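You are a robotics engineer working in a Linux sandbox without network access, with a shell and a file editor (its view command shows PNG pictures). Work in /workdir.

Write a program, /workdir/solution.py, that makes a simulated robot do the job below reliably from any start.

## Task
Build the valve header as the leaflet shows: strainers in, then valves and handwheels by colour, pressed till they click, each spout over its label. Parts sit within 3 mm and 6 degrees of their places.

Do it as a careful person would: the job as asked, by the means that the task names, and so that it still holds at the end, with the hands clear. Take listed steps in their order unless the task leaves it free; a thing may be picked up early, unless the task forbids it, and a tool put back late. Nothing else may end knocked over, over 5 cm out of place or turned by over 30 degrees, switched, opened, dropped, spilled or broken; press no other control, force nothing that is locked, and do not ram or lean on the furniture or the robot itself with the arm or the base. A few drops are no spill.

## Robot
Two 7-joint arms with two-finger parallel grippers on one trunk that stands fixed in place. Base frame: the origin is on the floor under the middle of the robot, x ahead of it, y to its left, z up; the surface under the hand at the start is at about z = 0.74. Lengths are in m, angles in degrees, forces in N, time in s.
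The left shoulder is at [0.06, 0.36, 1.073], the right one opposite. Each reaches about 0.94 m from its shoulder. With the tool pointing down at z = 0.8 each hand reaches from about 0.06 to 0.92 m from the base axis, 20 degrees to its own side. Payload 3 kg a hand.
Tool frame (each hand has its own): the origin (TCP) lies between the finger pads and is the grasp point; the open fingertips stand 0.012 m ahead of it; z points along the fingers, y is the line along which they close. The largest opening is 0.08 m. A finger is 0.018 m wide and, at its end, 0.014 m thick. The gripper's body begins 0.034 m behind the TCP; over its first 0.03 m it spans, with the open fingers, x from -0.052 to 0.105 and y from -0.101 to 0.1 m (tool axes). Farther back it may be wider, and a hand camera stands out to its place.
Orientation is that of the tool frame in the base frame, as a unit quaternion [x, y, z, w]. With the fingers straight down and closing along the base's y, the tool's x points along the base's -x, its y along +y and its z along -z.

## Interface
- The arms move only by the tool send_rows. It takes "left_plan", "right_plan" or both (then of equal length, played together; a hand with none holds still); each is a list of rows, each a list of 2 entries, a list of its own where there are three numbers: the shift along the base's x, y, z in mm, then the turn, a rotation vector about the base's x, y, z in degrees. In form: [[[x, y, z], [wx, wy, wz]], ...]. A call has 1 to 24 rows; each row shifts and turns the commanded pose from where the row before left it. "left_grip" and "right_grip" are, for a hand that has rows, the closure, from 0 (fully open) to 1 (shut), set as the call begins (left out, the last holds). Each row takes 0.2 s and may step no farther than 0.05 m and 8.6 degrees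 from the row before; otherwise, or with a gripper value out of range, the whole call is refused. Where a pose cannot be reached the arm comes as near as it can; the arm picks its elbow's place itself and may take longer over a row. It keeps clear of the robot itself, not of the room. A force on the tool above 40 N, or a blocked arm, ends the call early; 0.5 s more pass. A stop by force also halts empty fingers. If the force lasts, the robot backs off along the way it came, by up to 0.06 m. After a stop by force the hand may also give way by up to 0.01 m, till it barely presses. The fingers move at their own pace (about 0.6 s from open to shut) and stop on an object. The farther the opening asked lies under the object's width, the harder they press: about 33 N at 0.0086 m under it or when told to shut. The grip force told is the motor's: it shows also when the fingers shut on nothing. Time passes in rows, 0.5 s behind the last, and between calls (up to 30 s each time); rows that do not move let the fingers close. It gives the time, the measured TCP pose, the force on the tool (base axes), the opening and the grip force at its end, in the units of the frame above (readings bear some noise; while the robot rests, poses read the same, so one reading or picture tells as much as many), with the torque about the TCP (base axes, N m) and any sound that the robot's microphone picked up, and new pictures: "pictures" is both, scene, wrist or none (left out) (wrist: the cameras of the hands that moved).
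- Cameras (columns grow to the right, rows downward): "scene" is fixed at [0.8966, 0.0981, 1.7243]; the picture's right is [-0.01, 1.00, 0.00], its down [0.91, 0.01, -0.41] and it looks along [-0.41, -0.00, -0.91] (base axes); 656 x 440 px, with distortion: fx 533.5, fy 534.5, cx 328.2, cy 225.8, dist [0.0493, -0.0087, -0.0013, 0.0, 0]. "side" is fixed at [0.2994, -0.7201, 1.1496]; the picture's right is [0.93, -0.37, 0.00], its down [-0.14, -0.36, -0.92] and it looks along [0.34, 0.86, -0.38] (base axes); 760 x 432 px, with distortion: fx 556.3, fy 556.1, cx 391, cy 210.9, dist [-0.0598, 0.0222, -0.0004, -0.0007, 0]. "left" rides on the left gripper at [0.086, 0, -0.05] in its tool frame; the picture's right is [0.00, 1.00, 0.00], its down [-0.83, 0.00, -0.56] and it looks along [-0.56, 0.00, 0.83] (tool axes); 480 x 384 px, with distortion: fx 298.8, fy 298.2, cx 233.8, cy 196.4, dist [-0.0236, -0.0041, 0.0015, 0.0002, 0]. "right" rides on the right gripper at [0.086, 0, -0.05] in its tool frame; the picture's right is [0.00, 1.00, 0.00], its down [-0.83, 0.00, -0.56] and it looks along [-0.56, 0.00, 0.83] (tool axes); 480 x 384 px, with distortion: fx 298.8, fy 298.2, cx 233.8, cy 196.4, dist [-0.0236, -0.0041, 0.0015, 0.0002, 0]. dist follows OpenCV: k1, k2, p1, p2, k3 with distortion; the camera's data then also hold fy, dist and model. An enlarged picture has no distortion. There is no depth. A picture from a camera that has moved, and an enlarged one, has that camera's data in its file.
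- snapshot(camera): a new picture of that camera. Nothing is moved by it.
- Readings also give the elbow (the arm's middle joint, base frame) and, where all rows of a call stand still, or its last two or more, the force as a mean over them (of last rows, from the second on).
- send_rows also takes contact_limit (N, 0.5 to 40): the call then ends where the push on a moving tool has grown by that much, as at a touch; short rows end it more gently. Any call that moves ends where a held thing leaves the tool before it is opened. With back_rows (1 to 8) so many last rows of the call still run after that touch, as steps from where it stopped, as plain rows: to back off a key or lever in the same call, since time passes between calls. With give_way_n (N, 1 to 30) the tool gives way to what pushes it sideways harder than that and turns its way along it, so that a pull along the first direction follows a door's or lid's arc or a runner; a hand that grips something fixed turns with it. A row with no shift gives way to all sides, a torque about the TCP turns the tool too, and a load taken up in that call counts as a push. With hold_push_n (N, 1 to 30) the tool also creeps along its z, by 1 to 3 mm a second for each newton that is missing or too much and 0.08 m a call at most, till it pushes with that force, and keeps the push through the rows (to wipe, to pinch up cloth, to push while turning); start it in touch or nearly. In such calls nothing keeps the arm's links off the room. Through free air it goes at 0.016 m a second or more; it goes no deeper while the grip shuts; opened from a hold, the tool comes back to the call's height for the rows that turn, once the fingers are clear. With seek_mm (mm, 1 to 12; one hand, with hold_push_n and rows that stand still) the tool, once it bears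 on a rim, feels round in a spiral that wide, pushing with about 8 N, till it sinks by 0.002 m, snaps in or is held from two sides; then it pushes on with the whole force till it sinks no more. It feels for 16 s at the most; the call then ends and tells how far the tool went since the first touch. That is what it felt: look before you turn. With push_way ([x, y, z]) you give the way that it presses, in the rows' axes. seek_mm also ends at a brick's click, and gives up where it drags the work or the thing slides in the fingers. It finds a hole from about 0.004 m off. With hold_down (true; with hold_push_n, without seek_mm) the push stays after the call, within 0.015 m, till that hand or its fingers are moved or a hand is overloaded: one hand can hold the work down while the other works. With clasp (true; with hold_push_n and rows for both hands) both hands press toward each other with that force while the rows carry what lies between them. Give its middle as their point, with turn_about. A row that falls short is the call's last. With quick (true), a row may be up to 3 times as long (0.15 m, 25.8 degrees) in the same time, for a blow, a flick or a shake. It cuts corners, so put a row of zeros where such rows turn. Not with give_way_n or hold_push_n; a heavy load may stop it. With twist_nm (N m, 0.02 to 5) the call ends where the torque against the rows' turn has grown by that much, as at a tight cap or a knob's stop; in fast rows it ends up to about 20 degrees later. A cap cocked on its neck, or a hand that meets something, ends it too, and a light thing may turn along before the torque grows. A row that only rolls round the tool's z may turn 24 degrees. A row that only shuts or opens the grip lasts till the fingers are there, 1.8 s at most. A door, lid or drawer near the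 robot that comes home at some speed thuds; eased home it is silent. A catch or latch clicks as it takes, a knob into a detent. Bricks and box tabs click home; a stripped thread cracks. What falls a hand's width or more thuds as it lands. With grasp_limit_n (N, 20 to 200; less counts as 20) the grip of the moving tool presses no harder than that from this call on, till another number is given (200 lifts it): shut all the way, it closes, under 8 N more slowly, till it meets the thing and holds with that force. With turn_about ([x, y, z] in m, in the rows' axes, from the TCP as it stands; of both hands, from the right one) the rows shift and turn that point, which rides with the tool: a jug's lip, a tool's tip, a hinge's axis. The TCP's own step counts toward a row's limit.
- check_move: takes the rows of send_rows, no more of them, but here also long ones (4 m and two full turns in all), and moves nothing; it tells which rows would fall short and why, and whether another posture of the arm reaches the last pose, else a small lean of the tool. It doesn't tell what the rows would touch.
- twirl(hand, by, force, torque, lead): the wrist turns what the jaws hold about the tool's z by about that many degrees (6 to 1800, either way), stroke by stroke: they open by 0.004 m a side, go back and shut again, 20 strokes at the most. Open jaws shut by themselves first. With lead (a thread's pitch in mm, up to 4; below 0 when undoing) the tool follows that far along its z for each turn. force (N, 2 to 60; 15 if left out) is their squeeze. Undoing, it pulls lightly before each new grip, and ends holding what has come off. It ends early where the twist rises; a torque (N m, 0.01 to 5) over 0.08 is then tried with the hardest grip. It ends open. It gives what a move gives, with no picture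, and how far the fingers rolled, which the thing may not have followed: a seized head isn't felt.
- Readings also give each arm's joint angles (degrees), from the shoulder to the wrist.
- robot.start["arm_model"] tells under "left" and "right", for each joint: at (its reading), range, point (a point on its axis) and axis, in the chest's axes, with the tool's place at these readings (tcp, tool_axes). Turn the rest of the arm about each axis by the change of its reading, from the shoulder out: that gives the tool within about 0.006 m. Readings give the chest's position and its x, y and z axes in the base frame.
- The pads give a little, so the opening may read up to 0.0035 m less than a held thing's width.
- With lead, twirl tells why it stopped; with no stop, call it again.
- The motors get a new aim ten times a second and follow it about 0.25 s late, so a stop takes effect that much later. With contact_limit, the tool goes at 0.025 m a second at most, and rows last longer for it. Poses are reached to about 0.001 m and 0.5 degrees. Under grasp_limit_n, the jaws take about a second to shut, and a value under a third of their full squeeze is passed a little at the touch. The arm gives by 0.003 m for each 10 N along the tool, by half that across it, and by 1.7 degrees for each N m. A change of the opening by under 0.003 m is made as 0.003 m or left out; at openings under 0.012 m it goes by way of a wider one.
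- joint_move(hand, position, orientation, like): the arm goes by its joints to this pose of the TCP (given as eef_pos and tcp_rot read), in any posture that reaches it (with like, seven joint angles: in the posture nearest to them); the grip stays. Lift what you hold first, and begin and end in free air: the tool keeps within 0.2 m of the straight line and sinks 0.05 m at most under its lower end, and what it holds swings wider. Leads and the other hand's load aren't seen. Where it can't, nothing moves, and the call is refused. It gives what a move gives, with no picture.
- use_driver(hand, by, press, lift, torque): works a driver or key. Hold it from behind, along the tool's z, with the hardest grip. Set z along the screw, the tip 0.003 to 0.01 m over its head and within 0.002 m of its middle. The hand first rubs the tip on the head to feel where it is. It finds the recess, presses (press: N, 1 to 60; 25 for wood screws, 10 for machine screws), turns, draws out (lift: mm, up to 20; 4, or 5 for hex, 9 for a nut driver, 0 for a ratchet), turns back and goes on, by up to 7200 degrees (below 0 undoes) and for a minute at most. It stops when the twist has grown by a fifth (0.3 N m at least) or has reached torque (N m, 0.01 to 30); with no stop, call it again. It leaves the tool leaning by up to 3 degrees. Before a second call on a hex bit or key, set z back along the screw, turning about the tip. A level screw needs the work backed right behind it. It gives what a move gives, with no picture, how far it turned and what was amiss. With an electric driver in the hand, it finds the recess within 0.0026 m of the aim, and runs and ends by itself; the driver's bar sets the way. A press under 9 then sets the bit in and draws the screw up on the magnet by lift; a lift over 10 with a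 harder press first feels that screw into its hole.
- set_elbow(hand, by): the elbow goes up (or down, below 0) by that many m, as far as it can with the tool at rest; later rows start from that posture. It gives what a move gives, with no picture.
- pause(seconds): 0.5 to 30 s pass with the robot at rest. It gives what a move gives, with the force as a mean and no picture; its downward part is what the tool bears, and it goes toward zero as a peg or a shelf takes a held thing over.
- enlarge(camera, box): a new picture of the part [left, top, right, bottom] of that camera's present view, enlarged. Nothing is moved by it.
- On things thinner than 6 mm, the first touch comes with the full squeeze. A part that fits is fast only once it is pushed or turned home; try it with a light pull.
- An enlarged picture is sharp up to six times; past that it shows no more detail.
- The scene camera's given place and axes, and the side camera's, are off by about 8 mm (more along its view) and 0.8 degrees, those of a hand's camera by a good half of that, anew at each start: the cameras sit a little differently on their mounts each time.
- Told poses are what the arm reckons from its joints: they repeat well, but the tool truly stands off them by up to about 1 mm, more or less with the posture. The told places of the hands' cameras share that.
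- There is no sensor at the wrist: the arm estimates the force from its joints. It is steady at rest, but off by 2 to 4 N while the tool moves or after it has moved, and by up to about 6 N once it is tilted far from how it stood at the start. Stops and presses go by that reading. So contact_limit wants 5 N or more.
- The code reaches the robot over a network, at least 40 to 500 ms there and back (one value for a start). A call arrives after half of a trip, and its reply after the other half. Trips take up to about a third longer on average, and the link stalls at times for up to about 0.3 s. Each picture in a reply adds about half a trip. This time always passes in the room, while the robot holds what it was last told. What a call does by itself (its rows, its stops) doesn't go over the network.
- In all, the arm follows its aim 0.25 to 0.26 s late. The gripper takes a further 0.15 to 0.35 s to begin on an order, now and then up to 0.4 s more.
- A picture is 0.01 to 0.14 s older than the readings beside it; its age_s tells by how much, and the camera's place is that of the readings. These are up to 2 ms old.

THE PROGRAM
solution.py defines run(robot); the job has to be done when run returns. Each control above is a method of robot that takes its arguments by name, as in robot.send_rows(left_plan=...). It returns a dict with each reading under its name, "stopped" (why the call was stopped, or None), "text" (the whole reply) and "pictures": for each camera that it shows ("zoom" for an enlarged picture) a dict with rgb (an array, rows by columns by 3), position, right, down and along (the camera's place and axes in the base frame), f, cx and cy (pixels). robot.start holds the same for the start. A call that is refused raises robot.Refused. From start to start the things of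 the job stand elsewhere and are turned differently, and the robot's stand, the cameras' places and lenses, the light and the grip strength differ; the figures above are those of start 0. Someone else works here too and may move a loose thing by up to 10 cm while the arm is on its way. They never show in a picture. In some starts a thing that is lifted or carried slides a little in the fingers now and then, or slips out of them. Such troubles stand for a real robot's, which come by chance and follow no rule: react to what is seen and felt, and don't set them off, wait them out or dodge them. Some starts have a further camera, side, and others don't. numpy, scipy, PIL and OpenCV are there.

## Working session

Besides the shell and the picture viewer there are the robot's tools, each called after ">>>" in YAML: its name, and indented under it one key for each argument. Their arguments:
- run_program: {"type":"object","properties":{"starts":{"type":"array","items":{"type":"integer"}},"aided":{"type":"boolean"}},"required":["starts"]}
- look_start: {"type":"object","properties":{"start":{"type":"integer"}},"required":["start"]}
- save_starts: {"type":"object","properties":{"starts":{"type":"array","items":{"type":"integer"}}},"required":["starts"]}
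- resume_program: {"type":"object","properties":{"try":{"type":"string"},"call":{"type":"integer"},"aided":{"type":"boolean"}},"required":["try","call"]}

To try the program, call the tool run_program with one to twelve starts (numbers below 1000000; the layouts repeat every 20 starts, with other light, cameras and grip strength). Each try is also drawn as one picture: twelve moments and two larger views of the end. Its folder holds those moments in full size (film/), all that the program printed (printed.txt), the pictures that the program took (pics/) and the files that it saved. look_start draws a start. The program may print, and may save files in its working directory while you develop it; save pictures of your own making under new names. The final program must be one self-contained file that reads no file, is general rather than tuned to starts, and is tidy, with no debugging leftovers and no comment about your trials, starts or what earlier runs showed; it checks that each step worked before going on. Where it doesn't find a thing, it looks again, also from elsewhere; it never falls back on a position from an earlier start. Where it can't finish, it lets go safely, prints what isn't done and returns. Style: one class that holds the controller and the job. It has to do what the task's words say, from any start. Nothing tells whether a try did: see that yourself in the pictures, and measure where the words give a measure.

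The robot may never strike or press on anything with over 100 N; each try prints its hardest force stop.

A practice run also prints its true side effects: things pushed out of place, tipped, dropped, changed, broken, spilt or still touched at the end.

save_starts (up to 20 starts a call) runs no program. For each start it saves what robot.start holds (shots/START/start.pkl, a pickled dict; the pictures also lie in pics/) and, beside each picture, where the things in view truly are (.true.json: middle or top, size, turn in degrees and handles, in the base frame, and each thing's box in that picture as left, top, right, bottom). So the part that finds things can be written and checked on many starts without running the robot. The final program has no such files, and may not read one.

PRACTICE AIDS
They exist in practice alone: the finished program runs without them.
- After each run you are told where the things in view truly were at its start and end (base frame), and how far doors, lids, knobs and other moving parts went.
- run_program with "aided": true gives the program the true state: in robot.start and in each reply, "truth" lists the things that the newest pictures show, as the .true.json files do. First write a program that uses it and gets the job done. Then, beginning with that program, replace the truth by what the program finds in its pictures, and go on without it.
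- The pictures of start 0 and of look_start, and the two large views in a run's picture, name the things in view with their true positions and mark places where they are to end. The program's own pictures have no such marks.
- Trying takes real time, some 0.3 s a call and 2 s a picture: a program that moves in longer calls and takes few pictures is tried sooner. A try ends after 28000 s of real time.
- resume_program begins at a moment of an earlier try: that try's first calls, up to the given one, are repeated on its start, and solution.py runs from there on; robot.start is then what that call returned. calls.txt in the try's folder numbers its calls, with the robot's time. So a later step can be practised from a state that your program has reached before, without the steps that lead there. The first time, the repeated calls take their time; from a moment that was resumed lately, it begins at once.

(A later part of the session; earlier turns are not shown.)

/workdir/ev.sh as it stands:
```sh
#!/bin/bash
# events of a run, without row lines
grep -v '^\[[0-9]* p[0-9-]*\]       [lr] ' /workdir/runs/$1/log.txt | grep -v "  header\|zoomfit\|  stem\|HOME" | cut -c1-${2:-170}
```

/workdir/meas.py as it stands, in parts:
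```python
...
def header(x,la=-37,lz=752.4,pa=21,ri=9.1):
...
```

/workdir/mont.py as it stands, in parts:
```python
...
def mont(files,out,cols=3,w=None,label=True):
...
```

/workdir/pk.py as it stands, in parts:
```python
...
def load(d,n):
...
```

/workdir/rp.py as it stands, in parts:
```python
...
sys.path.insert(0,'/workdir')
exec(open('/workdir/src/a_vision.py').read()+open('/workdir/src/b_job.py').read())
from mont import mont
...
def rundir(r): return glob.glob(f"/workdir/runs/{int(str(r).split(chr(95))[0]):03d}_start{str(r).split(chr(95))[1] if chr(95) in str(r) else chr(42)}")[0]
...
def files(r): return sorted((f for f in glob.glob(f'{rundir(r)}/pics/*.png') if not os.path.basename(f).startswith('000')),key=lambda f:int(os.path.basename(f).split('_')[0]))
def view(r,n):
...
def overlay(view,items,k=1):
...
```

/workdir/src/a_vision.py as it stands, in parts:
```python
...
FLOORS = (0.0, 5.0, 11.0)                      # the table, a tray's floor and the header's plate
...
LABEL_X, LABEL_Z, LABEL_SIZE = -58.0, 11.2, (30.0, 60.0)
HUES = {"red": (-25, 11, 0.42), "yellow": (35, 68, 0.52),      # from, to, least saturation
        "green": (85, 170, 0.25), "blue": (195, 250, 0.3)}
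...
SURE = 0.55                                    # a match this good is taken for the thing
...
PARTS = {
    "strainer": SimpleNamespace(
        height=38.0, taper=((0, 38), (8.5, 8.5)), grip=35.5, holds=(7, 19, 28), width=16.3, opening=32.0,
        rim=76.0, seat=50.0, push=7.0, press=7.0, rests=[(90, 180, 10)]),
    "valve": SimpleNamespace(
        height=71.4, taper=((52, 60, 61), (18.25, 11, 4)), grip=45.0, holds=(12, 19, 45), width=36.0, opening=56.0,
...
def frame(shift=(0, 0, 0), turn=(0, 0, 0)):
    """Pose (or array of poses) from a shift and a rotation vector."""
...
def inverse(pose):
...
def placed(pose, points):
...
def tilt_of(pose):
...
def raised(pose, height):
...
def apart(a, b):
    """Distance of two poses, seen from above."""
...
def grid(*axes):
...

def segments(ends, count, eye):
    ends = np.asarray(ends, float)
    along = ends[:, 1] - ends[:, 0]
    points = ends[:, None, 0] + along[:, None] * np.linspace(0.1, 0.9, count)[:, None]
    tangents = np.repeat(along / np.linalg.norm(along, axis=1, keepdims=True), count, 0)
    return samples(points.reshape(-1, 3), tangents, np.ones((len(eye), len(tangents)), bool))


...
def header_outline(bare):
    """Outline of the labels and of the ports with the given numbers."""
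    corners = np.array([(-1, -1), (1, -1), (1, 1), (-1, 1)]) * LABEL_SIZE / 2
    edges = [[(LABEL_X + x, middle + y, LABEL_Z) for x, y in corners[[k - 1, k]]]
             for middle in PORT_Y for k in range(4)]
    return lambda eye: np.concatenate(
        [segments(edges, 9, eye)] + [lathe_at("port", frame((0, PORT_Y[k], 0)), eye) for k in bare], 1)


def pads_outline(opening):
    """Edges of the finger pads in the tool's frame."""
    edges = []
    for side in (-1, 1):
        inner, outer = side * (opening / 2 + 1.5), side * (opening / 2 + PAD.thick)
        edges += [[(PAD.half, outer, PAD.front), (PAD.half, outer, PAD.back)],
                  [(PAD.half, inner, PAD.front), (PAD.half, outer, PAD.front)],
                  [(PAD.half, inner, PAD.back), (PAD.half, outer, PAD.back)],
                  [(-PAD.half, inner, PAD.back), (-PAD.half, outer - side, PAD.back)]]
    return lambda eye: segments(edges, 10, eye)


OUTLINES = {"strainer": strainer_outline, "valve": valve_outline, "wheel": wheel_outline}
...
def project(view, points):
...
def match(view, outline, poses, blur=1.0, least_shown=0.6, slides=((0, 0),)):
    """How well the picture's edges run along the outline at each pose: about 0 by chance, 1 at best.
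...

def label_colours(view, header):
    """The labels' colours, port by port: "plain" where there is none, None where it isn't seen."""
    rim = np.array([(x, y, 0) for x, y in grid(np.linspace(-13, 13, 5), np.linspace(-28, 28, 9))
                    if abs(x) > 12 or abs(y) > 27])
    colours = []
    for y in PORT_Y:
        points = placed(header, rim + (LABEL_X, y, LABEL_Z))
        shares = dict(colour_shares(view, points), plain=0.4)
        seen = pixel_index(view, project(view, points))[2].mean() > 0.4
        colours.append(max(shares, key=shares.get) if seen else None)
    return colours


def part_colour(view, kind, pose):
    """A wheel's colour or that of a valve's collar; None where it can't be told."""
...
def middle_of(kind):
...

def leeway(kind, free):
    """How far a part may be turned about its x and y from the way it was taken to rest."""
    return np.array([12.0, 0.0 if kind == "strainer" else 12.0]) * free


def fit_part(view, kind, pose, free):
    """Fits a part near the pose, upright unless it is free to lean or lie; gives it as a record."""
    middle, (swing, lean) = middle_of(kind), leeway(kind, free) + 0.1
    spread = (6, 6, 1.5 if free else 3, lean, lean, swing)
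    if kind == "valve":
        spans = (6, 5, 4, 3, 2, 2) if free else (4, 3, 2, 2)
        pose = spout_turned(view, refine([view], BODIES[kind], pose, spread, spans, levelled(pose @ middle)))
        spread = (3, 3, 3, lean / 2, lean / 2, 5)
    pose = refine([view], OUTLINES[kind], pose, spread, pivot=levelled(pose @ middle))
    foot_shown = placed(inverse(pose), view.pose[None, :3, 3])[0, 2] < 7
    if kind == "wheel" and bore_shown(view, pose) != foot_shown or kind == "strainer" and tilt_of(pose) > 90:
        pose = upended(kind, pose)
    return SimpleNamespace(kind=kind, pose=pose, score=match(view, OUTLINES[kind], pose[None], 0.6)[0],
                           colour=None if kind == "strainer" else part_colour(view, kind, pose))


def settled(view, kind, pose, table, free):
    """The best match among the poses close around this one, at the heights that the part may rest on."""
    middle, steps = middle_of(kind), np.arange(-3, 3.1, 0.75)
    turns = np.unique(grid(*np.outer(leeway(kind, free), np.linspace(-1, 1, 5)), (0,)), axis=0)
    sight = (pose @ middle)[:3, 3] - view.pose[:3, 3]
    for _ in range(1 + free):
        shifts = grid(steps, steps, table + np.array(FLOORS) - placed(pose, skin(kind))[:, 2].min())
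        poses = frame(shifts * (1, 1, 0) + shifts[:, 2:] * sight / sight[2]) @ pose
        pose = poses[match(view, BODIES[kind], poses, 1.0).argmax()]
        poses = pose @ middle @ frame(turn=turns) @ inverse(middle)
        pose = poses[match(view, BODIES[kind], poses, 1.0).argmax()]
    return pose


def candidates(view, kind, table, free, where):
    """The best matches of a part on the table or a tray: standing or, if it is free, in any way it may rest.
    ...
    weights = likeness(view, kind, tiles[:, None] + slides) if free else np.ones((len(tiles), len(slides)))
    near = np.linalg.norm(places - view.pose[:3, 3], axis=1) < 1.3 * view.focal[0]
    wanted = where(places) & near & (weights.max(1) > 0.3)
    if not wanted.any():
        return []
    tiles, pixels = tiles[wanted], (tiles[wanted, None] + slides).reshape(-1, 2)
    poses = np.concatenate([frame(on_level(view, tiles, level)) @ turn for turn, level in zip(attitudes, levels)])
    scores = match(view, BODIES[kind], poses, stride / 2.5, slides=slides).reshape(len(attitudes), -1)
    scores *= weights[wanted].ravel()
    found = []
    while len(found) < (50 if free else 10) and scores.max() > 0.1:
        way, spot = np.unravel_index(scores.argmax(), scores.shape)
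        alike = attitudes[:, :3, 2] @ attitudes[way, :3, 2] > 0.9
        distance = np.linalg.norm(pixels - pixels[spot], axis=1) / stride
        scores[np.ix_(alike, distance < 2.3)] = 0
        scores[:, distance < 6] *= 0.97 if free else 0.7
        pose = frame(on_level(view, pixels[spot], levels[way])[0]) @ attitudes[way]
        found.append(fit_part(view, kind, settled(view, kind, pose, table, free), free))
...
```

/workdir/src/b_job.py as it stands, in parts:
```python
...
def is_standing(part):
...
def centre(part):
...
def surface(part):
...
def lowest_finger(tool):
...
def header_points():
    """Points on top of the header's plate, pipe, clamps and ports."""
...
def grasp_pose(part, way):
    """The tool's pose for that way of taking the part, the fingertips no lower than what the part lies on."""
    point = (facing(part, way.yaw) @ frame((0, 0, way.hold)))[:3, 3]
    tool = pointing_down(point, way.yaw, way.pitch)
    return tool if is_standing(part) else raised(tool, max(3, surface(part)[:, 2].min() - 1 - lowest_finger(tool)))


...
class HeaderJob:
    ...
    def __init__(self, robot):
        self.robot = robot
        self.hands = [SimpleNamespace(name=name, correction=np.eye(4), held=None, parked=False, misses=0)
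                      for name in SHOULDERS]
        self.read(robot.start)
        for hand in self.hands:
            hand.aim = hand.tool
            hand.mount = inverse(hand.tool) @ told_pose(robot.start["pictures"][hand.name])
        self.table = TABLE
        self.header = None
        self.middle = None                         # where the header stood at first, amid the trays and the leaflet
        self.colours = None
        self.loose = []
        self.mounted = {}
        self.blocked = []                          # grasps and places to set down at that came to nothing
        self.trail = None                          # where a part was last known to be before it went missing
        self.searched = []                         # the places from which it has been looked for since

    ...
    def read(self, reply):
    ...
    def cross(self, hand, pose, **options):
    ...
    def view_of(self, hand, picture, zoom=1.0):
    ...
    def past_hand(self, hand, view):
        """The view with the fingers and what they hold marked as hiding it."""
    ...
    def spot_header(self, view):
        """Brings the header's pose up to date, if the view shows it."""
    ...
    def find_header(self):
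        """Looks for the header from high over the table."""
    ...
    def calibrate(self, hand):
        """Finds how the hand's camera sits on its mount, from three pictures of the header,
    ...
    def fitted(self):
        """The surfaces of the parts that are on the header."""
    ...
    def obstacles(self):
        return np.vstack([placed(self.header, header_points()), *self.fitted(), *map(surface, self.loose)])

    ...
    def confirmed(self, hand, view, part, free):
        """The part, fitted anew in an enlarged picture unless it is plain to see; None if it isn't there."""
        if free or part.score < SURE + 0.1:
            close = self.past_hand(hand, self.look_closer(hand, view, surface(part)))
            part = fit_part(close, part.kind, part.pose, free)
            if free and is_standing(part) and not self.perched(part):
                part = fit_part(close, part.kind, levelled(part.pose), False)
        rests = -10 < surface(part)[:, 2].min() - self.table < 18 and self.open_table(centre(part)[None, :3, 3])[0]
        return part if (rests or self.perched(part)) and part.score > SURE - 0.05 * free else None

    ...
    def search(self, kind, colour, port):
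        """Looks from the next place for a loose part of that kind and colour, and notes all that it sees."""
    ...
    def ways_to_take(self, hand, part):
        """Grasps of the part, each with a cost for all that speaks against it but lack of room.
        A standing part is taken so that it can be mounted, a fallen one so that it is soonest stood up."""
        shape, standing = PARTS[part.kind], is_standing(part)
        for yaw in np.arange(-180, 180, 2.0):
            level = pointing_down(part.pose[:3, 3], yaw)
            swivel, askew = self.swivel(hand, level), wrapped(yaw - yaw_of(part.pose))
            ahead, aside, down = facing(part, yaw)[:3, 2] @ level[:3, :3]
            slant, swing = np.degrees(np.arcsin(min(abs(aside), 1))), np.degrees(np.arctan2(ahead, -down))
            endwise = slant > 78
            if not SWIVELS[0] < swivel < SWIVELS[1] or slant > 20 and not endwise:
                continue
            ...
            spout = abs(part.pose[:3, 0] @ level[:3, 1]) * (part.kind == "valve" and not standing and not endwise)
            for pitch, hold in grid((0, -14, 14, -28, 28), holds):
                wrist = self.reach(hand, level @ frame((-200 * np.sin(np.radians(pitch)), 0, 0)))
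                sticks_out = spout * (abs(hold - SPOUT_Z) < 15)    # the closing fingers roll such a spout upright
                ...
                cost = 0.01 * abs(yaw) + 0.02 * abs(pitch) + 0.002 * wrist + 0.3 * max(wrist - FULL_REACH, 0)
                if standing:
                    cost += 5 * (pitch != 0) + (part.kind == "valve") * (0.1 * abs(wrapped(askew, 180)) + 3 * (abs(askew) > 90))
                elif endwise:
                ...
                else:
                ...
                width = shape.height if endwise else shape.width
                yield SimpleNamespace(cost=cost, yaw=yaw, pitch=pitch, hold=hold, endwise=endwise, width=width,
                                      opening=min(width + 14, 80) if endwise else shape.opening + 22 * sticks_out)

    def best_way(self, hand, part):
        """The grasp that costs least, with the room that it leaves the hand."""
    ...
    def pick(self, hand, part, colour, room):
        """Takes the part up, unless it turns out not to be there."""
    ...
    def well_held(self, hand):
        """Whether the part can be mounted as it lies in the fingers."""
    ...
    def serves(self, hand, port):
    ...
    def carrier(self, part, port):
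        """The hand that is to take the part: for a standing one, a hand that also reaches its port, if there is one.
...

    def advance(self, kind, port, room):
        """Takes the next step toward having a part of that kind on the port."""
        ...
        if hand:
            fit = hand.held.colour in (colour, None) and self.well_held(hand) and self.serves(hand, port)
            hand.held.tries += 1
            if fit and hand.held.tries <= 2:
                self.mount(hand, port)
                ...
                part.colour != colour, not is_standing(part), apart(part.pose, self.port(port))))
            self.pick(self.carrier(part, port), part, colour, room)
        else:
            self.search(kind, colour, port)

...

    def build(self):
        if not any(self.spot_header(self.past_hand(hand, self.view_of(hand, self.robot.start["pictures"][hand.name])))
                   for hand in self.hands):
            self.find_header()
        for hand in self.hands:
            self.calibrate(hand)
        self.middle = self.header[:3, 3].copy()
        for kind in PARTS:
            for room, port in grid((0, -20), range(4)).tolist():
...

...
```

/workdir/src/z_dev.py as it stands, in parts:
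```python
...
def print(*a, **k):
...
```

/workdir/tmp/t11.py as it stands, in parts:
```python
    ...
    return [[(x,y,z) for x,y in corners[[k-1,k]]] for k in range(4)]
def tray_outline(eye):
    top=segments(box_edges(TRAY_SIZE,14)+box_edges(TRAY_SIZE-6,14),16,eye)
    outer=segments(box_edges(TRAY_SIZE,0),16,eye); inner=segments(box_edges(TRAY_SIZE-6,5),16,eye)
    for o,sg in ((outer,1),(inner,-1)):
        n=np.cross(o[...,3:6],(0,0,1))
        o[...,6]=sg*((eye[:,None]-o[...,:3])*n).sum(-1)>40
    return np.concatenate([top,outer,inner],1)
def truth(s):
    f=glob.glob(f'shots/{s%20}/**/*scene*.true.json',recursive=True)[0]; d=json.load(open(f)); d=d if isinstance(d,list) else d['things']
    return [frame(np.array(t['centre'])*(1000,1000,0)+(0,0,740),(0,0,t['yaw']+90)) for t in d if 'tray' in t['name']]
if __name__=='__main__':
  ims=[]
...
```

```bash
cd /workdir && grep -h "LIES.*strainer" runs/02[0-7]*/log.txt | awk '{print $(NF-2)}' | sort -n | uniq -c | tr '\n' ';'; echo; grep -n "DROP\|LIES\|PRINT" runs/023_start9/log.txt | cut -c1-140 | tail -22; ./ev.sh 023_start9 150 | grep -A40 "something is in" | grep -v "confirm 0" | head -50
```

```text
     23 0;      1 54;      4 90;      8 180;
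228:[153 p66] PRINT strainer 3: something is in the right hand's way
244:[163 p70] PRINT strainer 3: something is in the right hand's way
261:[173 p74] PRINT strainer 3: something is in the right hand's way
290:[189 p85] PRINT strainer 3: something is in the right hand's way
306:[199 p89] PRINT strainer 3: something is in the right hand's way
338:[218 p100] PRINT strainer 3: something is in the right hand's way
343:[218 p100] PRINT strainer 3 has to wait: there is no room to take the strainer
349:[218 p100] PRINT strainer 4 has to wait: there is no room to take the strainer
387:[241 p113] PRINT strainer 3: something is in the left hand's way
436:[273 p130] PRINT strainer 3: something is in the right hand's way
454:[285 p134] PRINT strainer 3: something is in the right hand's way
480:[301 p142] PRINT strainer 3: something is in the right hand's way
523:[327 p158] PRINT strainer 3: something is in the right hand's way
541:[337 p162] PRINT strainer 3: something is in the right hand's way
561:[351 p166] PRINT strainer 3: something is in the left hand's way
583:[366 p170] PRINT strainer 3: something is in the right hand's way
602:[377 p174] PRINT strainer 3: something is in the right hand's way
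629:[393 p183] PRINT strainer 3: something is in the right hand's way
678:[424 p199] PRINT strainer 3: the strainer slipped out of the right hand
1141:[689 p371] PRINT strainer 4 has to wait: the strainer is nowhere to be seen
1143:[690 p371] PRINT Not done: strainer 4, valve 1, valve 2, valve 3, valve 4, wheel 1, wheel 2, wheel 3, wheel 4
1144:[690 p371] PRINT calls 690 time 1217 cpu 153
[153 p66] PRINT strainer 3: something is in the right hand's way
[153 p66]   WAY left cost 18.7 room 0.0 yaw -14.0 pitch -14 hold 7 end False
[153 p66]   WAY right cost 11.0 room 7.0 yaw 58.0 pitch -14.0 hold 19.0 end True
[153 p66] pick right strainer None 0.54 633.8 -239.9 753.5 r 25.1 87.4 -25.1 None 0
[153 p66]   WAY right cost 11.0 room 7.0 yaw 58.0 pitch -14.0 hold 19.0 end True
[156 p68]   confirm 1 strainer None 0.51 650.3 -249.5 753.1 tilt 90 head -32 -> strainer None 0.65 650.0 -249.8 753.5 tilt 90 head -32 ERR -1.0 -1.8 -
[156 p68]   AGAIN strainer None 0.65 650.0 -249.8 753.5 tilt 90 head -32
[156 p68]   WAY right cost 11.0 room 7.0 yaw 58.0 pitch -14.0 hold 19.0 end True
[160 p70]   confirm 1 strainer None 0.59 650.1 -249.3 753.1 tilt 90 head -32 -> strainer None 0.63 650.4 -249.3 753.1 tilt 90 head -31 ERR -0.6 -1.3 -
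[160 p70]   AGAIN strainer None 0.63 650.4 -249.3 753.1 tilt 90 head -31
[163 p70] PRINT strainer 3: something is in the right hand's way
[163 p70]   WAY left cost 17.1 room 0.4 yaw -12.0 pitch -14 hold 7 end False
[163 p70]   WAY right cost 13.3 room 2.2 yaw -12.0 pitch 0 hold 7 end False
[163 p70] pick right strainer None 0.63 634.1 -239.4 753.1 r 24.5 87.5 -24.5 None 0
[163 p70]   WAY right cost 13.3 room 2.2 yaw -12.0 pitch 0 hold 7 end False
[166 p72]   confirm 1 strainer None 0.43 650.9 -248.8 753.0 tilt 90 head -35 -> strainer None 0.54 651.1 -248.5 753.2 tilt 90 head -35 ERR 0.1 -0.5 -0
[166 p72]   AGAIN strainer None 0.54 651.1 -248.5 753.2 tilt 90 head -35
[166 p72]   WAY right cost 12.4 room 6.0 yaw 46.0 pitch 0.0 hold 19.0 end True
[170 p74]   confirm 1 strainer None 0.62 650.5 -248.9 753.6 tilt 90 head -32 -> strainer None 0.64 650.1 -248.9 753.6 tilt 90 head -32 ERR -0.9 -0.9 -
[170 p74]   AGAIN strainer None 0.64 650.1 -248.9 753.6 tilt 90 head -32
[173 p74] PRINT strainer 3: something is in the right hand's way
[173 p74]   WAY left cost 14.5 room 1.0 yaw -12.0 pitch -14 hold 7 end False
[173 p74]   WAY right cost 13.5 room 1.8 yaw -12.0 pitch 0 hold 7 end False
[173 p74] pick right strainer None 0.64 634.0 -238.8 753.6 r 25.1 87.4 -25.1 None 0
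[173 p74]   WAY right cost 13.5 room 1.8 yaw -12.0 pitch 0 hold 7 end False
[176 p76]   confirm 1 strainer None 0.32 649.8 -249.7 753.4 tilt 90 head -34 -> None 
[181 p81]   confirm 1 strainer None 0.56 652.3 -247.7 753.2 tilt 90 head -32 -> strainer None 0.72 652.0 -247.7 753.6 tilt 90 head 148 ERR 0.0 0.3 -0.
[182 p82]   confirm 1 strainer None 0.32 666.1 -253.3 748.3 tilt 90 head -27 -> None 
[183 p83]   confirm 1 strainer None 0.32 670.7 -214.4 753.4 tilt 90 head 129 -> None 
[183 p83]   AGAIN strainer None 0.72 652.0 -247.7 753.6 tilt 90 head 148
[183 p83]   WAY right cost 12.3 room 1.7 yaw -22.0 pitch 0 hold 7 end False
[187 p85]   confirm 1 strainer None 0.80 652.0 -247.1 753.3 tilt 90 head 148 -> strainer None 0.79 652.0 -247.1 753.3 tilt 90 head -32 ERR -0.0 0.9 -0
[187 p85]   AGAIN strainer None 0.79 652.0 -247.1 753.3 tilt 90 head -32
[189 p85] PRINT strainer 3: something is in the right hand's way
[189 p85]   WAY left cost 13.1 room 1.8 yaw -20.0 pitch -14 hold 7 end False
[189 p85]   WAY right cost 12.6 room 1.8 yaw -20.0 pitch -14 hold 7 end False
[189 p85] pick right strainer None 0.79 635.9 -237.0 753.3 r 25.1 87.4 -25.1 None 0
[189 p85]   WAY right cost 12.6 room 1.8 yaw -20.0 pitch -14 hold 7 end False
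[192 p87]   confirm 1 strainer None 0.52 652.4 -247.6 753.0 tilt 90 head -32 -> strainer None 0.70 652.1 -247.5 753.5 tilt 90 head -32 ERR 0.1 0.5 -0.
[192 p87]   AGAIN strainer None 0.70 652.1 -247.5 753.5 tilt 90 head -32
[192 p87]   WAY right cost 12.7 room 1.7 yaw -20.0 pitch -14 hold 7 end False
[196 p89]   confirm 1 strainer None 0.76 652.0 -247.3 753.5 tilt 90 head -32 -> strainer None 0.80 651.8 -247.3 753.6 tilt 90 head -32 ERR -0.2 0.7 -0
[196 p89]   AGAIN strainer None 0.80 651.8 -247.3 753.6 tilt 90 head -32
[199 p89] PRINT strainer 3: something is in the right hand's way
[199 p89]   WAY left cost 13.0 room 1.2 yaw 168.0 pitch 14 hold 28 end False
[199 p89]   WAY right cost 12.5 room 1.2 yaw 168.0 pitch 14 hold 28 end False
[199 p89] pick right strainer None 0.80 635.7 -237.2 753.6 r 25.1 87.4 -25.1 None 0
[199 p89]   WAY right cost 12.5 room 1.2 yaw 168.0 pitch 14 hold 28 end False
[203 p91]   confirm 1 strainer None 0.42 651.4 -247.9 753.2 tilt 90 head -32 -> None 
[207 p95]   confirm 1 strainer None 0.69 669.4 -205.8 748.0 tilt 90 head -82 -> strainer None 0.76 669.1 -205.6 747.4 tilt 90 head -82 ERR 2.1 -2.6 -0
```

```bash
cd /workdir && cat > tmp/t14.py <<'EOF'
import rp
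from rp import *
import time,pickle
cases=pickle.load(open('tmp/cases.pkl','rb'))
PARTS['strainer'].rests=[(90,180,10),(58,360,20)]
bad=0;tot=0
for r,n,c,tilt,sc,e in cases[::2]:
    F=files(r); k=n
    while F[k].split('_')[-1][:-4] not in('left','right'): k-=1
    v=view(r,k); z=view(r,n)
    cs=candidates(v,'strainer',740,True,lambda p:np.linalg.norm(p[:,:2]-c[:2],axis=1)<60)
    cs=[p for p in cs if np.linalg.norm(centre(p)[:2,3]-c[:2])<20]
    flat=[p for p in cs if tilt_of(p.pose)>80][:1]; lean=[p for p in cs if tilt_of(p.pose)<80][:1]
    s=lambda l:(f'{l[0].score:.2f}/{fit_part(z,"strainer",l[0].pose,True).score:.2f}' if l else '-')
    tot+=1
    if lean and (not flat or lean[0].score>flat[0].score-0.05): print(r,n,'flat',s(flat),'lean',s(lean))
print(tot)
EOF
PYTHONPATH=$PYTHONPATH:.:tmp python3 tmp/t14.py; sed -n 678,740p runs/023_start9/log.txt | grep "search\|confirm 1\|LIES" | cut -c1-150; grep -n "LIES.*tilt 5" runs/023*/log.txt
```

```text
023_1 87 flat 0.35/0.66 lean 0.52/0.32
023_1 104 flat 0.74/0.80 lean 0.73/0.57
023_8 300 flat 0.31/0.56 lean 0.46/0.35
023_8 328 flat 0.53/0.62 lean 0.56/0.31
023_8 339 flat 0.79/0.83 lean 0.74/0.65
023_9 33 flat 0.31/0.45 lean 0.39/0.55
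023_9 60 flat 0.58/0.77 lean 0.62/0.49
023_9 68 flat 0.50/0.65 lean 0.53/0.30
023_9 72 flat 0.56/0.72 lean 0.61/0.47
023_9 81 flat 0.56/0.72 lean 0.61/0.46
023_9 87 flat 0.53/0.71 lean 0.60/0.51
023_9 109 flat 0.43/0.68 lean 0.51/0.39
023_9 118 flat 0.50/0.57 lean 0.48/0.24
023_9 128 flat 0.52/0.57 lean 0.51/0.33
023_9 132 flat 0.51/0.66 lean 0.52/0.26
023_9 136 flat 0.62/0.77 lean 0.61/0.44
023_9 141 flat 0.56/0.62 lean 0.63/0.44
023_9 151 flat 0.51/0.66 lean 0.48/0.25
023_9 166 flat 0.58/0.68 lean 0.56/0.36
023_9 189 flat 0.57/0.71 lean 0.62/0.43
023_9 202 flat 0.40/0.73 lean 0.48/0.47
024_6 66 flat 0.39/0.64 lean 0.44/0.38
024_6 77 flat 0.75/0.85 lean 0.75/0.68
025_13 88 flat 0.34/0.44 lean 0.45/0.45
40
[424 p199] search strainer None 2
[428 p202]   confirm 1 strainer None 0.37 429.7 -54.9 748.1 tilt 90 head -20 -> strainer None 0.72 429.6 -55.0 748.3 tilt 90 head -20 ERR -0.4 0.0 -0.
[432 p204]   confirm 1 strainer None 0.52 428.4 -55.9 748.1 tilt 90 head -19 -> strainer None 0.52 427.9 -55.6 747.3 tilt 90 head -19 ERR -2.1 -0.6 -1
[436 p206]   confirm 1 strainer None 0.52 427.8 -55.7 747.5 tilt 90 head -19 -> strainer None 0.60 428.7 -56.0 748.3 tilt 90 head -20 ERR -1.3 -1.0 -0
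runs/023_start9/log.txt:172:[123 p46]    LIES mesh strainer 667 -215 757 tilt 54 yaw -110.0
```

```bash
cd /workdir && cat > tmp/t15.py <<'EOF'
import rp
from rp import *
import time,pickle
def propped(view, part, table):
    heading = np.degrees(np.arctan2(part.pose[1, 2], part.pose[0, 2]))
    starts = frame(centre(part)[:3, 3], (0, 0, heading)) @ frame(turn=np.outer((56,74,90,106,124), (0, 1, 0))) @ inverse(middle_of("strainer"))
    return [fit_part(view, "strainer", settled(view, "strainer", s, table, True), True) for s in starts]
cases=pickle.load(open('tmp/cases.pkl','rb'))
def parse(r):
    for l in open(rundir(r)+'/log.txt'):
        m=re.search(r'p(\d+)\]   confirm 1 strainer None (\S+) (\S+) (\S+) (\S+) tilt 90 head (\S+) -> (\S+)',l)
        if m:
            c=np.array(m.groups()[2:5],float)
            yield int(m[1]),frame(c,(0,0,float(m[6])))@frame(turn=(0,90,0))@inverse(middle_of('strainer')),m[7]
rows=[];ims=[]
for r in ('023_9','023_8','024_6'):
  for n,pose,res in list(parse(r))[:60]:
    z=view(r,n)
    if z.zoom<1.2: continue
    t=time.time(); p=fit_part(z,'strainer',pose,True); fs=propped(z,p,740); sc=np.array([f.score for f in fs])
    best=sc[[0,1,3,4]].max()
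    if best>max(p.score,0.5)-0.02:
        b=fs[int(sc.argmax())]
        print(r,n,res,centre(p)[:3,3].round(),f'{p.score:.2f}',sc,centre(b)[:3,3].round(),f'{time.time()-t:.1f}')
        if len(ims)<12: ims.append(overlay(z,[(strainer_outline,b.pose,f'{n} {tilt_of(b.pose):.0f}')]))
mont(ims,'tmp/a.jpg',4,None)
EOF
PYTHONPATH=$PYTHONPATH:.:tmp python3 tmp/t15.py
```

```text
023_9 31 strainer [ 659. -254.  748.] 0.54 [0.22 0.44 0.58 0.57 0.61] [ 649. -247.  757.] 0.2
023_9 53 strainer [ 659. -253.  749.] 0.52 [0.17 0.41 0.54 0.57 0.55] [ 653. -250.  753.] 0.2
023_9 56 None [ 658. -253.  749.] 0.47 [0.15 0.33 0.59 0.46 0.53] [ 653. -251.  750.] 0.2
023_9 76 None [ 650. -250.  754.] 0.21 [0.17 0.32 0.72 0.5  0.33] [ 652. -248.  754.] 0.2
023_9 91 None [ 652. -248.  753.] 0.48 [0.5  0.46 0.73 0.35 0.09] [ 654. -250.  753.] 0.2
023_9 125 None [ 664. -256.  748.] 0.36 [0.22 0.4  0.61 0.52 0.47] [ 658. -251.  754.] 0.2
023_9 130 strainer [ 652. -248.  754.] 0.60 [0.64 0.57 0.87 0.46 0.27] [ 654. -249.  753.] 0.2
023_9 144 None [ 669. -204.  749.] 0.23 [0.27 0.48 0.3  0.41 0.2 ] [ 665. -205.  754.] 0.2
023_8 99 None [662. -26. 748.] 0.38 [0.22 0.35 0.38 0.43 0.57] [644. -47. 769.] 0.2
023_8 103 None [ 752. -354.  748.] 0.35 [0.51 0.48 0.4  0.29 0.15] [ 743. -358.  758.] 0.2
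023_8 104 None [ 730. -357.  759.] 0.30 [0.52 0.47 0.34 0.27 0.15] [ 727. -357.  758.] 0.2
023_8 105 None [ 760. -354.  748.] 0.21 [0.5  0.44 0.35 0.28 0.15] [ 746. -358.  758.] 0.2
023_8 163 None [ 777. -128.  753.] 0.31 [0.66 0.47 0.37 0.28 0.21] [ 760. -109.  768.] 0.2
023_8 176 None [740. 245. 759.] 0.14 [0.17 0.17 0.16 0.27 0.51] [739. 242. 758.] 0.2
023_8 193 None [638. 169. 753.] 0.09 [0.5  0.21 0.17 0.1  0.12] [628. 173. 758.] 0.2
```

View /workdir/tmp/a.jpg

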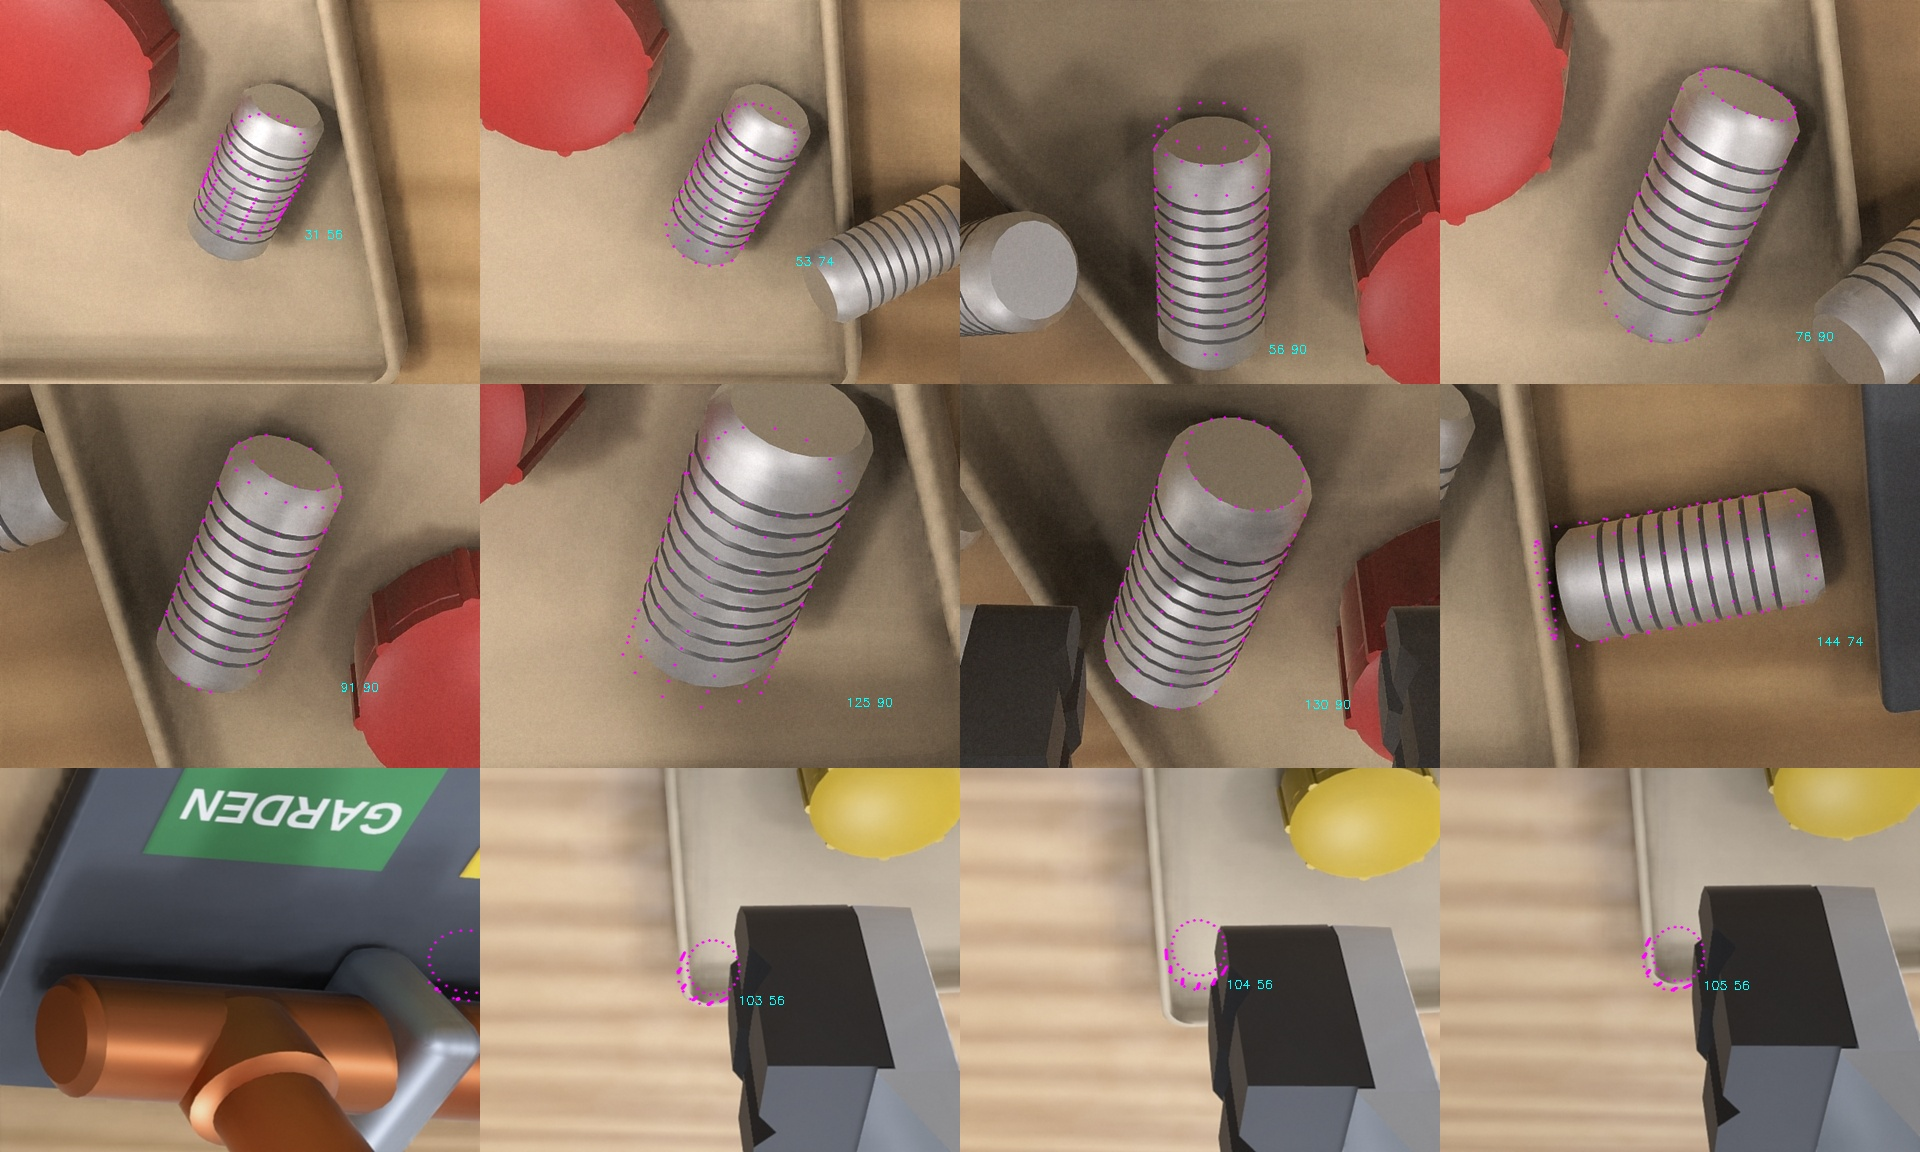

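```bash
cd /workdir && cat > tmp/t16.py <<'EOF'
from rp import *
F=files('23_9')
ims=[]
for rests in ([(90,180,10)],[(90,180,10),(58,360,20)]):
  PARTS['strainer'].rests=rests
  for n in range(47,100):
    if F[n].split('_')[-1][:-4] not in('left','right'): continue
    v=view('23_9',n); c=np.array((667,-215,757.))
    px=project(v,c)[0]
    if not (20<px[0]<460 and 20<px[1]<360): continue
    cs=candidates(v,'strainer',740,True,lambda p:np.linalg.norm(p[:,:2]-c[:2],axis=1)<40)
    cs=[p for p in cs if np.linalg.norm(centre(p)[:2,3]-c[:2])<16][:2]
    print(n,[(round(p.score,2),centre(p)[:3,3].round().tolist(),round(tilt_of(p.pose))) for p in cs])
EOF
PYTHONPATH=$PYTHONPATH:.:tmp python3 tmp/t16.py | sed 's/np.float[0-9]*//g'
```

```text
47 [((0.22), [659.0, -222.0, 753.0], 90), ((0.21), [664.0, -212.0, 759.0], 90)]
55 [((0.29), [667.0, -208.0, 749.0], 90)]
62 [((0.28), [666.0, -221.0, 760.0], 90), ((0.28), [666.0, -205.0, 748.0], 90)]
67 [((0.24), [666.0, -202.0, 749.0], 90), ((0.19), [660.0, -216.0, 753.0], 90)]
69 [((0.3), [657.0, -207.0, 749.0], 90), ((0.24), [670.0, -203.0, 754.0], 90)]
71 [((0.32), [670.0, -214.0, 753.0], 90), ((0.3), [670.0, -214.0, 753.0], 90)]
73 [((0.36), [668.0, -220.0, 760.0], 90), ((0.3), [668.0, -203.0, 753.0], 90)]
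75 [((0.32), [671.0, -214.0, 754.0], 90), ((0.32), [670.0, -214.0, 754.0], 90)]
84 [((0.39), [662.0, -208.0, 760.0], 90), ((0.39), [662.0, -208.0, 759.0], 90)]
86 [((0.31), [669.0, -207.0, 754.0], 90), ((0.3), [669.0, -207.0, 754.0], 90)]
88 [((0.37), [665.0, -208.0, 758.0], 90), ((0.35), [667.0, -213.0, 759.0], 90)]
90 [((0.69), [669.0, -206.0, 748.0], 90), ((0.69), [669.0, -206.0, 748.0], 90)]
99 [((0.56), [666.0, -205.0, 748.0], 90), ((0.56), [667.0, -205.0, 748.0], 90)]
47 [((0.33), [667.0, -215.0, 757.0], 58), ((0.27), [660.0, -209.0, 762.0], 58)]
55 [((0.56), [669.0, -217.0, 757.0], 58), ((0.54), [671.0, -216.0, 758.0], 58)]
62 [((0.61), [669.0, -214.0, 756.0], 58), ((0.59), [659.0, -219.0, 757.0], 58)]
67 [((0.56), [665.0, -216.0, 758.0], 58), ((0.56), [663.0, -219.0, 762.0], 58)]
69 [((0.58), [659.0, -218.0, 757.0], 58), ((0.58), [659.0, -218.0, 757.0], 58)]
71 [((0.68), [668.0, -214.0, 757.0], 58), ((0.65), [668.0, -214.0, 757.0], 58)]
73 [((0.62), [657.0, -216.0, 758.0], 58), ((0.61), [657.0, -216.0, 757.0], 58)]
75 [((0.68), [668.0, -214.0, 757.0], 59), ((0.68), [668.0, -215.0, 757.0], 59)]
84 [((0.64), [665.0, -210.0, 758.0], 58), ((0.59), [666.0, -210.0, 758.0], 58)]
86 [((0.61), [667.0, -208.0, 758.0], 58), ((0.61), [667.0, -208.0, 758.0], 58)]
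88 [((0.62), [666.0, -208.0, 757.0], 59), ((0.61), [665.0, -207.0, 757.0], 58)]
90 [((0.69), [669.0, -206.0, 748.0], 90), ((0.69), [669.0, -206.0, 748.0], 90)]
99 [((0.57), [658.0, -220.0, 757.0], 58), ((0.56), [666.0, -205.0, 748.0], 90)]
```

```bash
cd /workdir && cp -r src tmp/src_before_rims && python3 - <<'EOF'
import re
a=open('src/a_vision.py').read(); b=open('src/b_job.py').read()
def rep(s,old,new):
    assert s.count(old)==1,(s.count(old),old)
    return s.replace(old,new)
a=rep(a,'''HUES = {''','''TRAY_SIZE, TRAY_RIM, TRAY_WALL = np.array((190.0, 200.0)), 14.0, 3.0
HUES = {''')
a=rep(a,"rests=[(90, 180, 10)]","rests=[(90, 180, 10), (62, 360, 20)]")
a=rep(a,'''def segments(ends, count, eye):
    ends = np.asarray(ends, float)
    along = ends[:, 1] - ends[:, 0]
    points = ends[:, None, 0] + along[:, None] * np.linspace(0.1, 0.9, count)[:, None]
''','''def rectangle(size, middle):
    """The ends of a level rectangle's four sides."""
    corners = np.array([(-1, -1, 0), (1, -1, 0), (1, 1, 0), (-1, 1, 0)]) * (*size, 0) / 2 + middle
    return [corners[[k - 1, k]] for k in range(4)]


def segments(ends, count, eye):
    ends = np.asarray(ends, float)
    along = ends[:, 1] - ends[:, 0]
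    points = ends[:, None, 0] + along[:, None] * np.linspace(0.1, 0.9, count)[:, None]
''')
a=rep(a,'''    corners = np.array([(-1, -1), (1, -1), (1, 1), (-1, 1)]) * LABEL_SIZE / 2
    edges = [[(LABEL_X + x, middle + y, LABEL_Z) for x, y in corners[[k - 1, k]]]
             for middle in PORT_Y for k in range(4)]
''','''    edges = [side for y in PORT_Y for side in rectangle(LABEL_SIZE, (LABEL_X, y, LABEL_Z))]
''')
a=rep(a,'''def pads_outline(opening):''','''def tray_outline(eye):
    """Both edges of the rim's top, and the rim's foot on the side that faces the eye."""
    pieces = []
    for size, floor, outward in ((TRAY_SIZE, FLOORS[0], 1), (TRAY_SIZE - 2 * TRAY_WALL, FLOORS[1], -1)):
        foot = segments(rectangle(size, (0, 0, floor)), 14, eye)
        foot[..., 6] = outward * ((eye[:, None] - foot[..., :3]) * np.cross(foot[..., 3:6], (0, 0, 1))).sum(-1) > 40
        pieces += [foot, segments(rectangle(size, (0, 0, TRAY_RIM)), 14, eye)]
    return np.concatenate(pieces, 1)


def pads_outline(opening):''')
a=rep(a,'''def label_colours(view, header):''','''def rim_points(view, pose):
    """Points on the rim of the tray that the view shows near the pose; none if there is no tray."""
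    for shift, turn, step, blur in ((90, 15, 5, 2.0), (8, 2, 1, 0.6)):
        x, y, yaw = grid(*[np.arange(-shift, shift + 1, step)] * 2, np.arange(-turn, turn + 0.1, step / 2)).T
        poses = pose @ frame(np.c_[x, y, 0 * x], np.outer(yaw, (0, 0, 1)))
        scores = match(view, tray_outline, poses, blur)
        pose = poses[scores.argmax()]
    sides = rectangle(TRAY_SIZE - TRAY_WALL, (0, 0, TRAY_RIM)) if scores.max() > SURE else []
    return placed(pose, np.reshape([np.linspace(*ends, 50) for ends in sides], (-1, 3)))


def label_colours(view, header):''')
a=rep(a,'''def leeway(kind, free):
    """How far a part may be turned about its x and y from the way it was taken to rest."""
    return np.array([12.0, 0.0 if kind == "strainer" else 12.0]) * free
''','''def leeway(kind, pose, free):
    """How far a part may be turned about its x and y from the way it was taken to rest."""
    return np.array([12.0, 0.0 if kind == "strainer" and tilt_of(pose) > 85 else 12.0]) * free


def credit(view, kind, pose):
    """How far a match is to be trusted: a strainer seldom leans, and seen from its end it is only a ring."""
    if kind != "strainer" or not 6 < tilt_of(pose) < 85:
        return 1.0
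    x, y, z = placed(inverse(pose), view.pose[None, :3, 3])[0]
    return min(np.hypot(x, y) / (abs(z) + 1), 0.82)
''')
a=rep(a,"middle_of(kind), leeway(kind, free) + 0.1","middle_of(kind), leeway(kind, pose, free) + 0.1")
a=rep(a,"np.outer(leeway(kind, free),","np.outer(leeway(kind, pose, free),")
a=rep(a,'''    return SimpleNamespace(kind=kind, pose=pose, score=match(view, OUTLINES[kind], pose[None], 0.6)[0],
                           colour=None if kind == "strainer" else part_colour(view, kind, pose))
''','''    score = match(view, OUTLINES[kind], pose[None], 0.6)[0] * credit(view, kind, pose)
    colour = None if kind == "strainer" else part_colour(view, kind, pose)
    return SimpleNamespace(kind=kind, pose=pose, score=score, colour=colour)
''')
a=rep(a,'''    scores *= weights[wanted].ravel()
''','''    scores *= weights[wanted].ravel() * np.array([[credit(view, kind, pose)] for pose in poses]).repeat(len(slides), 1).reshape(scores.shape)
''')
b=rep(b,'''    return tool if is_standing(part) else raised(tool, max(3, surface(part)[:, 2].min() - 1 - lowest_finger(tool)))
''','''    lift = 0 if is_standing(part) else max(3, surface(part)[:, 2].min() - 1 - lowest_finger(tool))
    return raised(tool, max(lift, way.lowest - lowest_finger(tool))) @ frame((way.aside, 0, 0))
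''')
b=rep(b,'''        self.loose = []
''','''        self.rims = np.zeros((0, 3))               # points on the trays' rims
        self.loose = []
''')
b=rep(b,'''        return np.vstack([placed(self.header, header_points()), *self.fitted(), *map(surface, self.loose)])''',
'''        return np.vstack([placed(self.header, header_points()), self.rims, *self.fitted(), *map(surface, self.loose)])''')
b=rep(b,'''            part = fit_part(close, part.kind, part.pose, free)
            if free and is''','''            starts = [part.pose] + [settled(close, part.kind, part.pose, self.table, True)] * free
            part = max((fit_part(close, part.kind, pose, free) for pose in starts), key=lambda fit: fit.score)
            if free and is''')
b=rep(b,'''            for pitch, hold in grid((0, -14, 14, -28, 28), holds):
''','''            for pitch, hold, aside, high in grid((0, -14, 14, -28, 28), holds, (0, -5, 5)[:1 + 2 * endwise], (0, 1)):
''')
b=rep(b,"ahead, aside, down = facing","ahead, across, down = facing")
b=rep(b,"np.arcsin(min(abs(aside), 1))","np.arcsin(min(abs(across), 1))")
b=rep(b,'''                if standing:
                    cost += 5 *''','''                cost += 0.3 * abs(aside) + 14 * high
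                if standing:
                    cost += 5 *''')
b=rep(b,'''                yield SimpleNamespace(cost=cost, yaw=yaw, pitch=pitch, hold=hold, endwise=endwise, width=width,
''','''                yield SimpleNamespace(cost=cost, yaw=yaw, pitch=pitch, hold=hold, endwise=endwise, width=width,
                                      aside=aside, lowest=high * (self.table + TRAY_RIM + 1.5),
''')
b=rep(b,'''    def advance(self, kind, port, room):''','''    def hindrance(self, part, port):
        """The standing neighbour that leaves no room to take the part, if there is one."""
        near = [other for other in self.loose
                if other is not part and is_standing(other) and apart(centre(other), centre(part)) < 60]
        if near and self.best_way(self.carrier(part, port), part).room < 0:
            return min(near, key=lambda other: apart(centre(other), centre(part)))
        return None

    def advance(self, kind, port, room):''')
b=rep(b,'''            fit = hand.held.colour in (colour, None) and self.well_held(hand) and self.serves(hand, port)
            hand.held.tries += 1
            if fit and hand.held.tries <= 2:''','''            wanted = hand.held.kind == kind and hand.held.colour in (colour, None)
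            hand.held.tries += 1
            if wanted and hand.held.tries <= 2 and self.well_held(hand) and self.serves(hand, port):''')
b=rep(b,'''            self.pick(self.carrier(part, port), part, colour, room)
''','''            other = self.hindrance(part, port) if room < 0 else None
            self.pick(self.carrier(other or part, port), other or part, other.colour if other else colour, room)
''')
b=rep(b,'''    def build(self):
        if not any(self.spot_header(self.past_hand(hand, self.view_of(hand, self.robot.start["pictures"][hand.name])))
                   for hand in self.hands):
            self.find_header()
        for hand in self.hands:
            self.calibrate(hand)
        self.middle = self.header[:3, 3].copy()
''','''    def first_view(self, hand):
        return self.past_hand(hand, self.view_of(hand, self.robot.start["pictures"][hand.name]))

    def survey(self):
        """Finds the header, the true places of the hands' cameras and the trays on either side."""
        if not any(self.spot_header(self.first_view(hand)) for hand in self.hands):
            self.find_header()
        for hand in self.hands:
            self.calibrate(hand)
        self.middle = self.header[:3, 3].copy()
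        self.rims = np.vstack([rim_points(self.first_view(hand), frame(self.middle + (-20, y, 0)))
                               for hand, y in zip(self.hands, (305, -305))])

    def build(self):
        self.survey()
''')
open('src/a_vision.py','w').write(a); open('src/b_job.py','w').write(b)
EOF
grep -n "credit" src/a_vision.py
```

```text
585:def credit(view, kind, pose):
605:    score = match(view, OUTLINES[kind], pose[None], 0.6)[0] * credit(view, kind, pose)
643:    scores *= weights[wanted].ravel() * np.array([[credit(view, kind, pose)] for pose in poses]).repeat(len(slides), 1).reshape(scores.shape)
```

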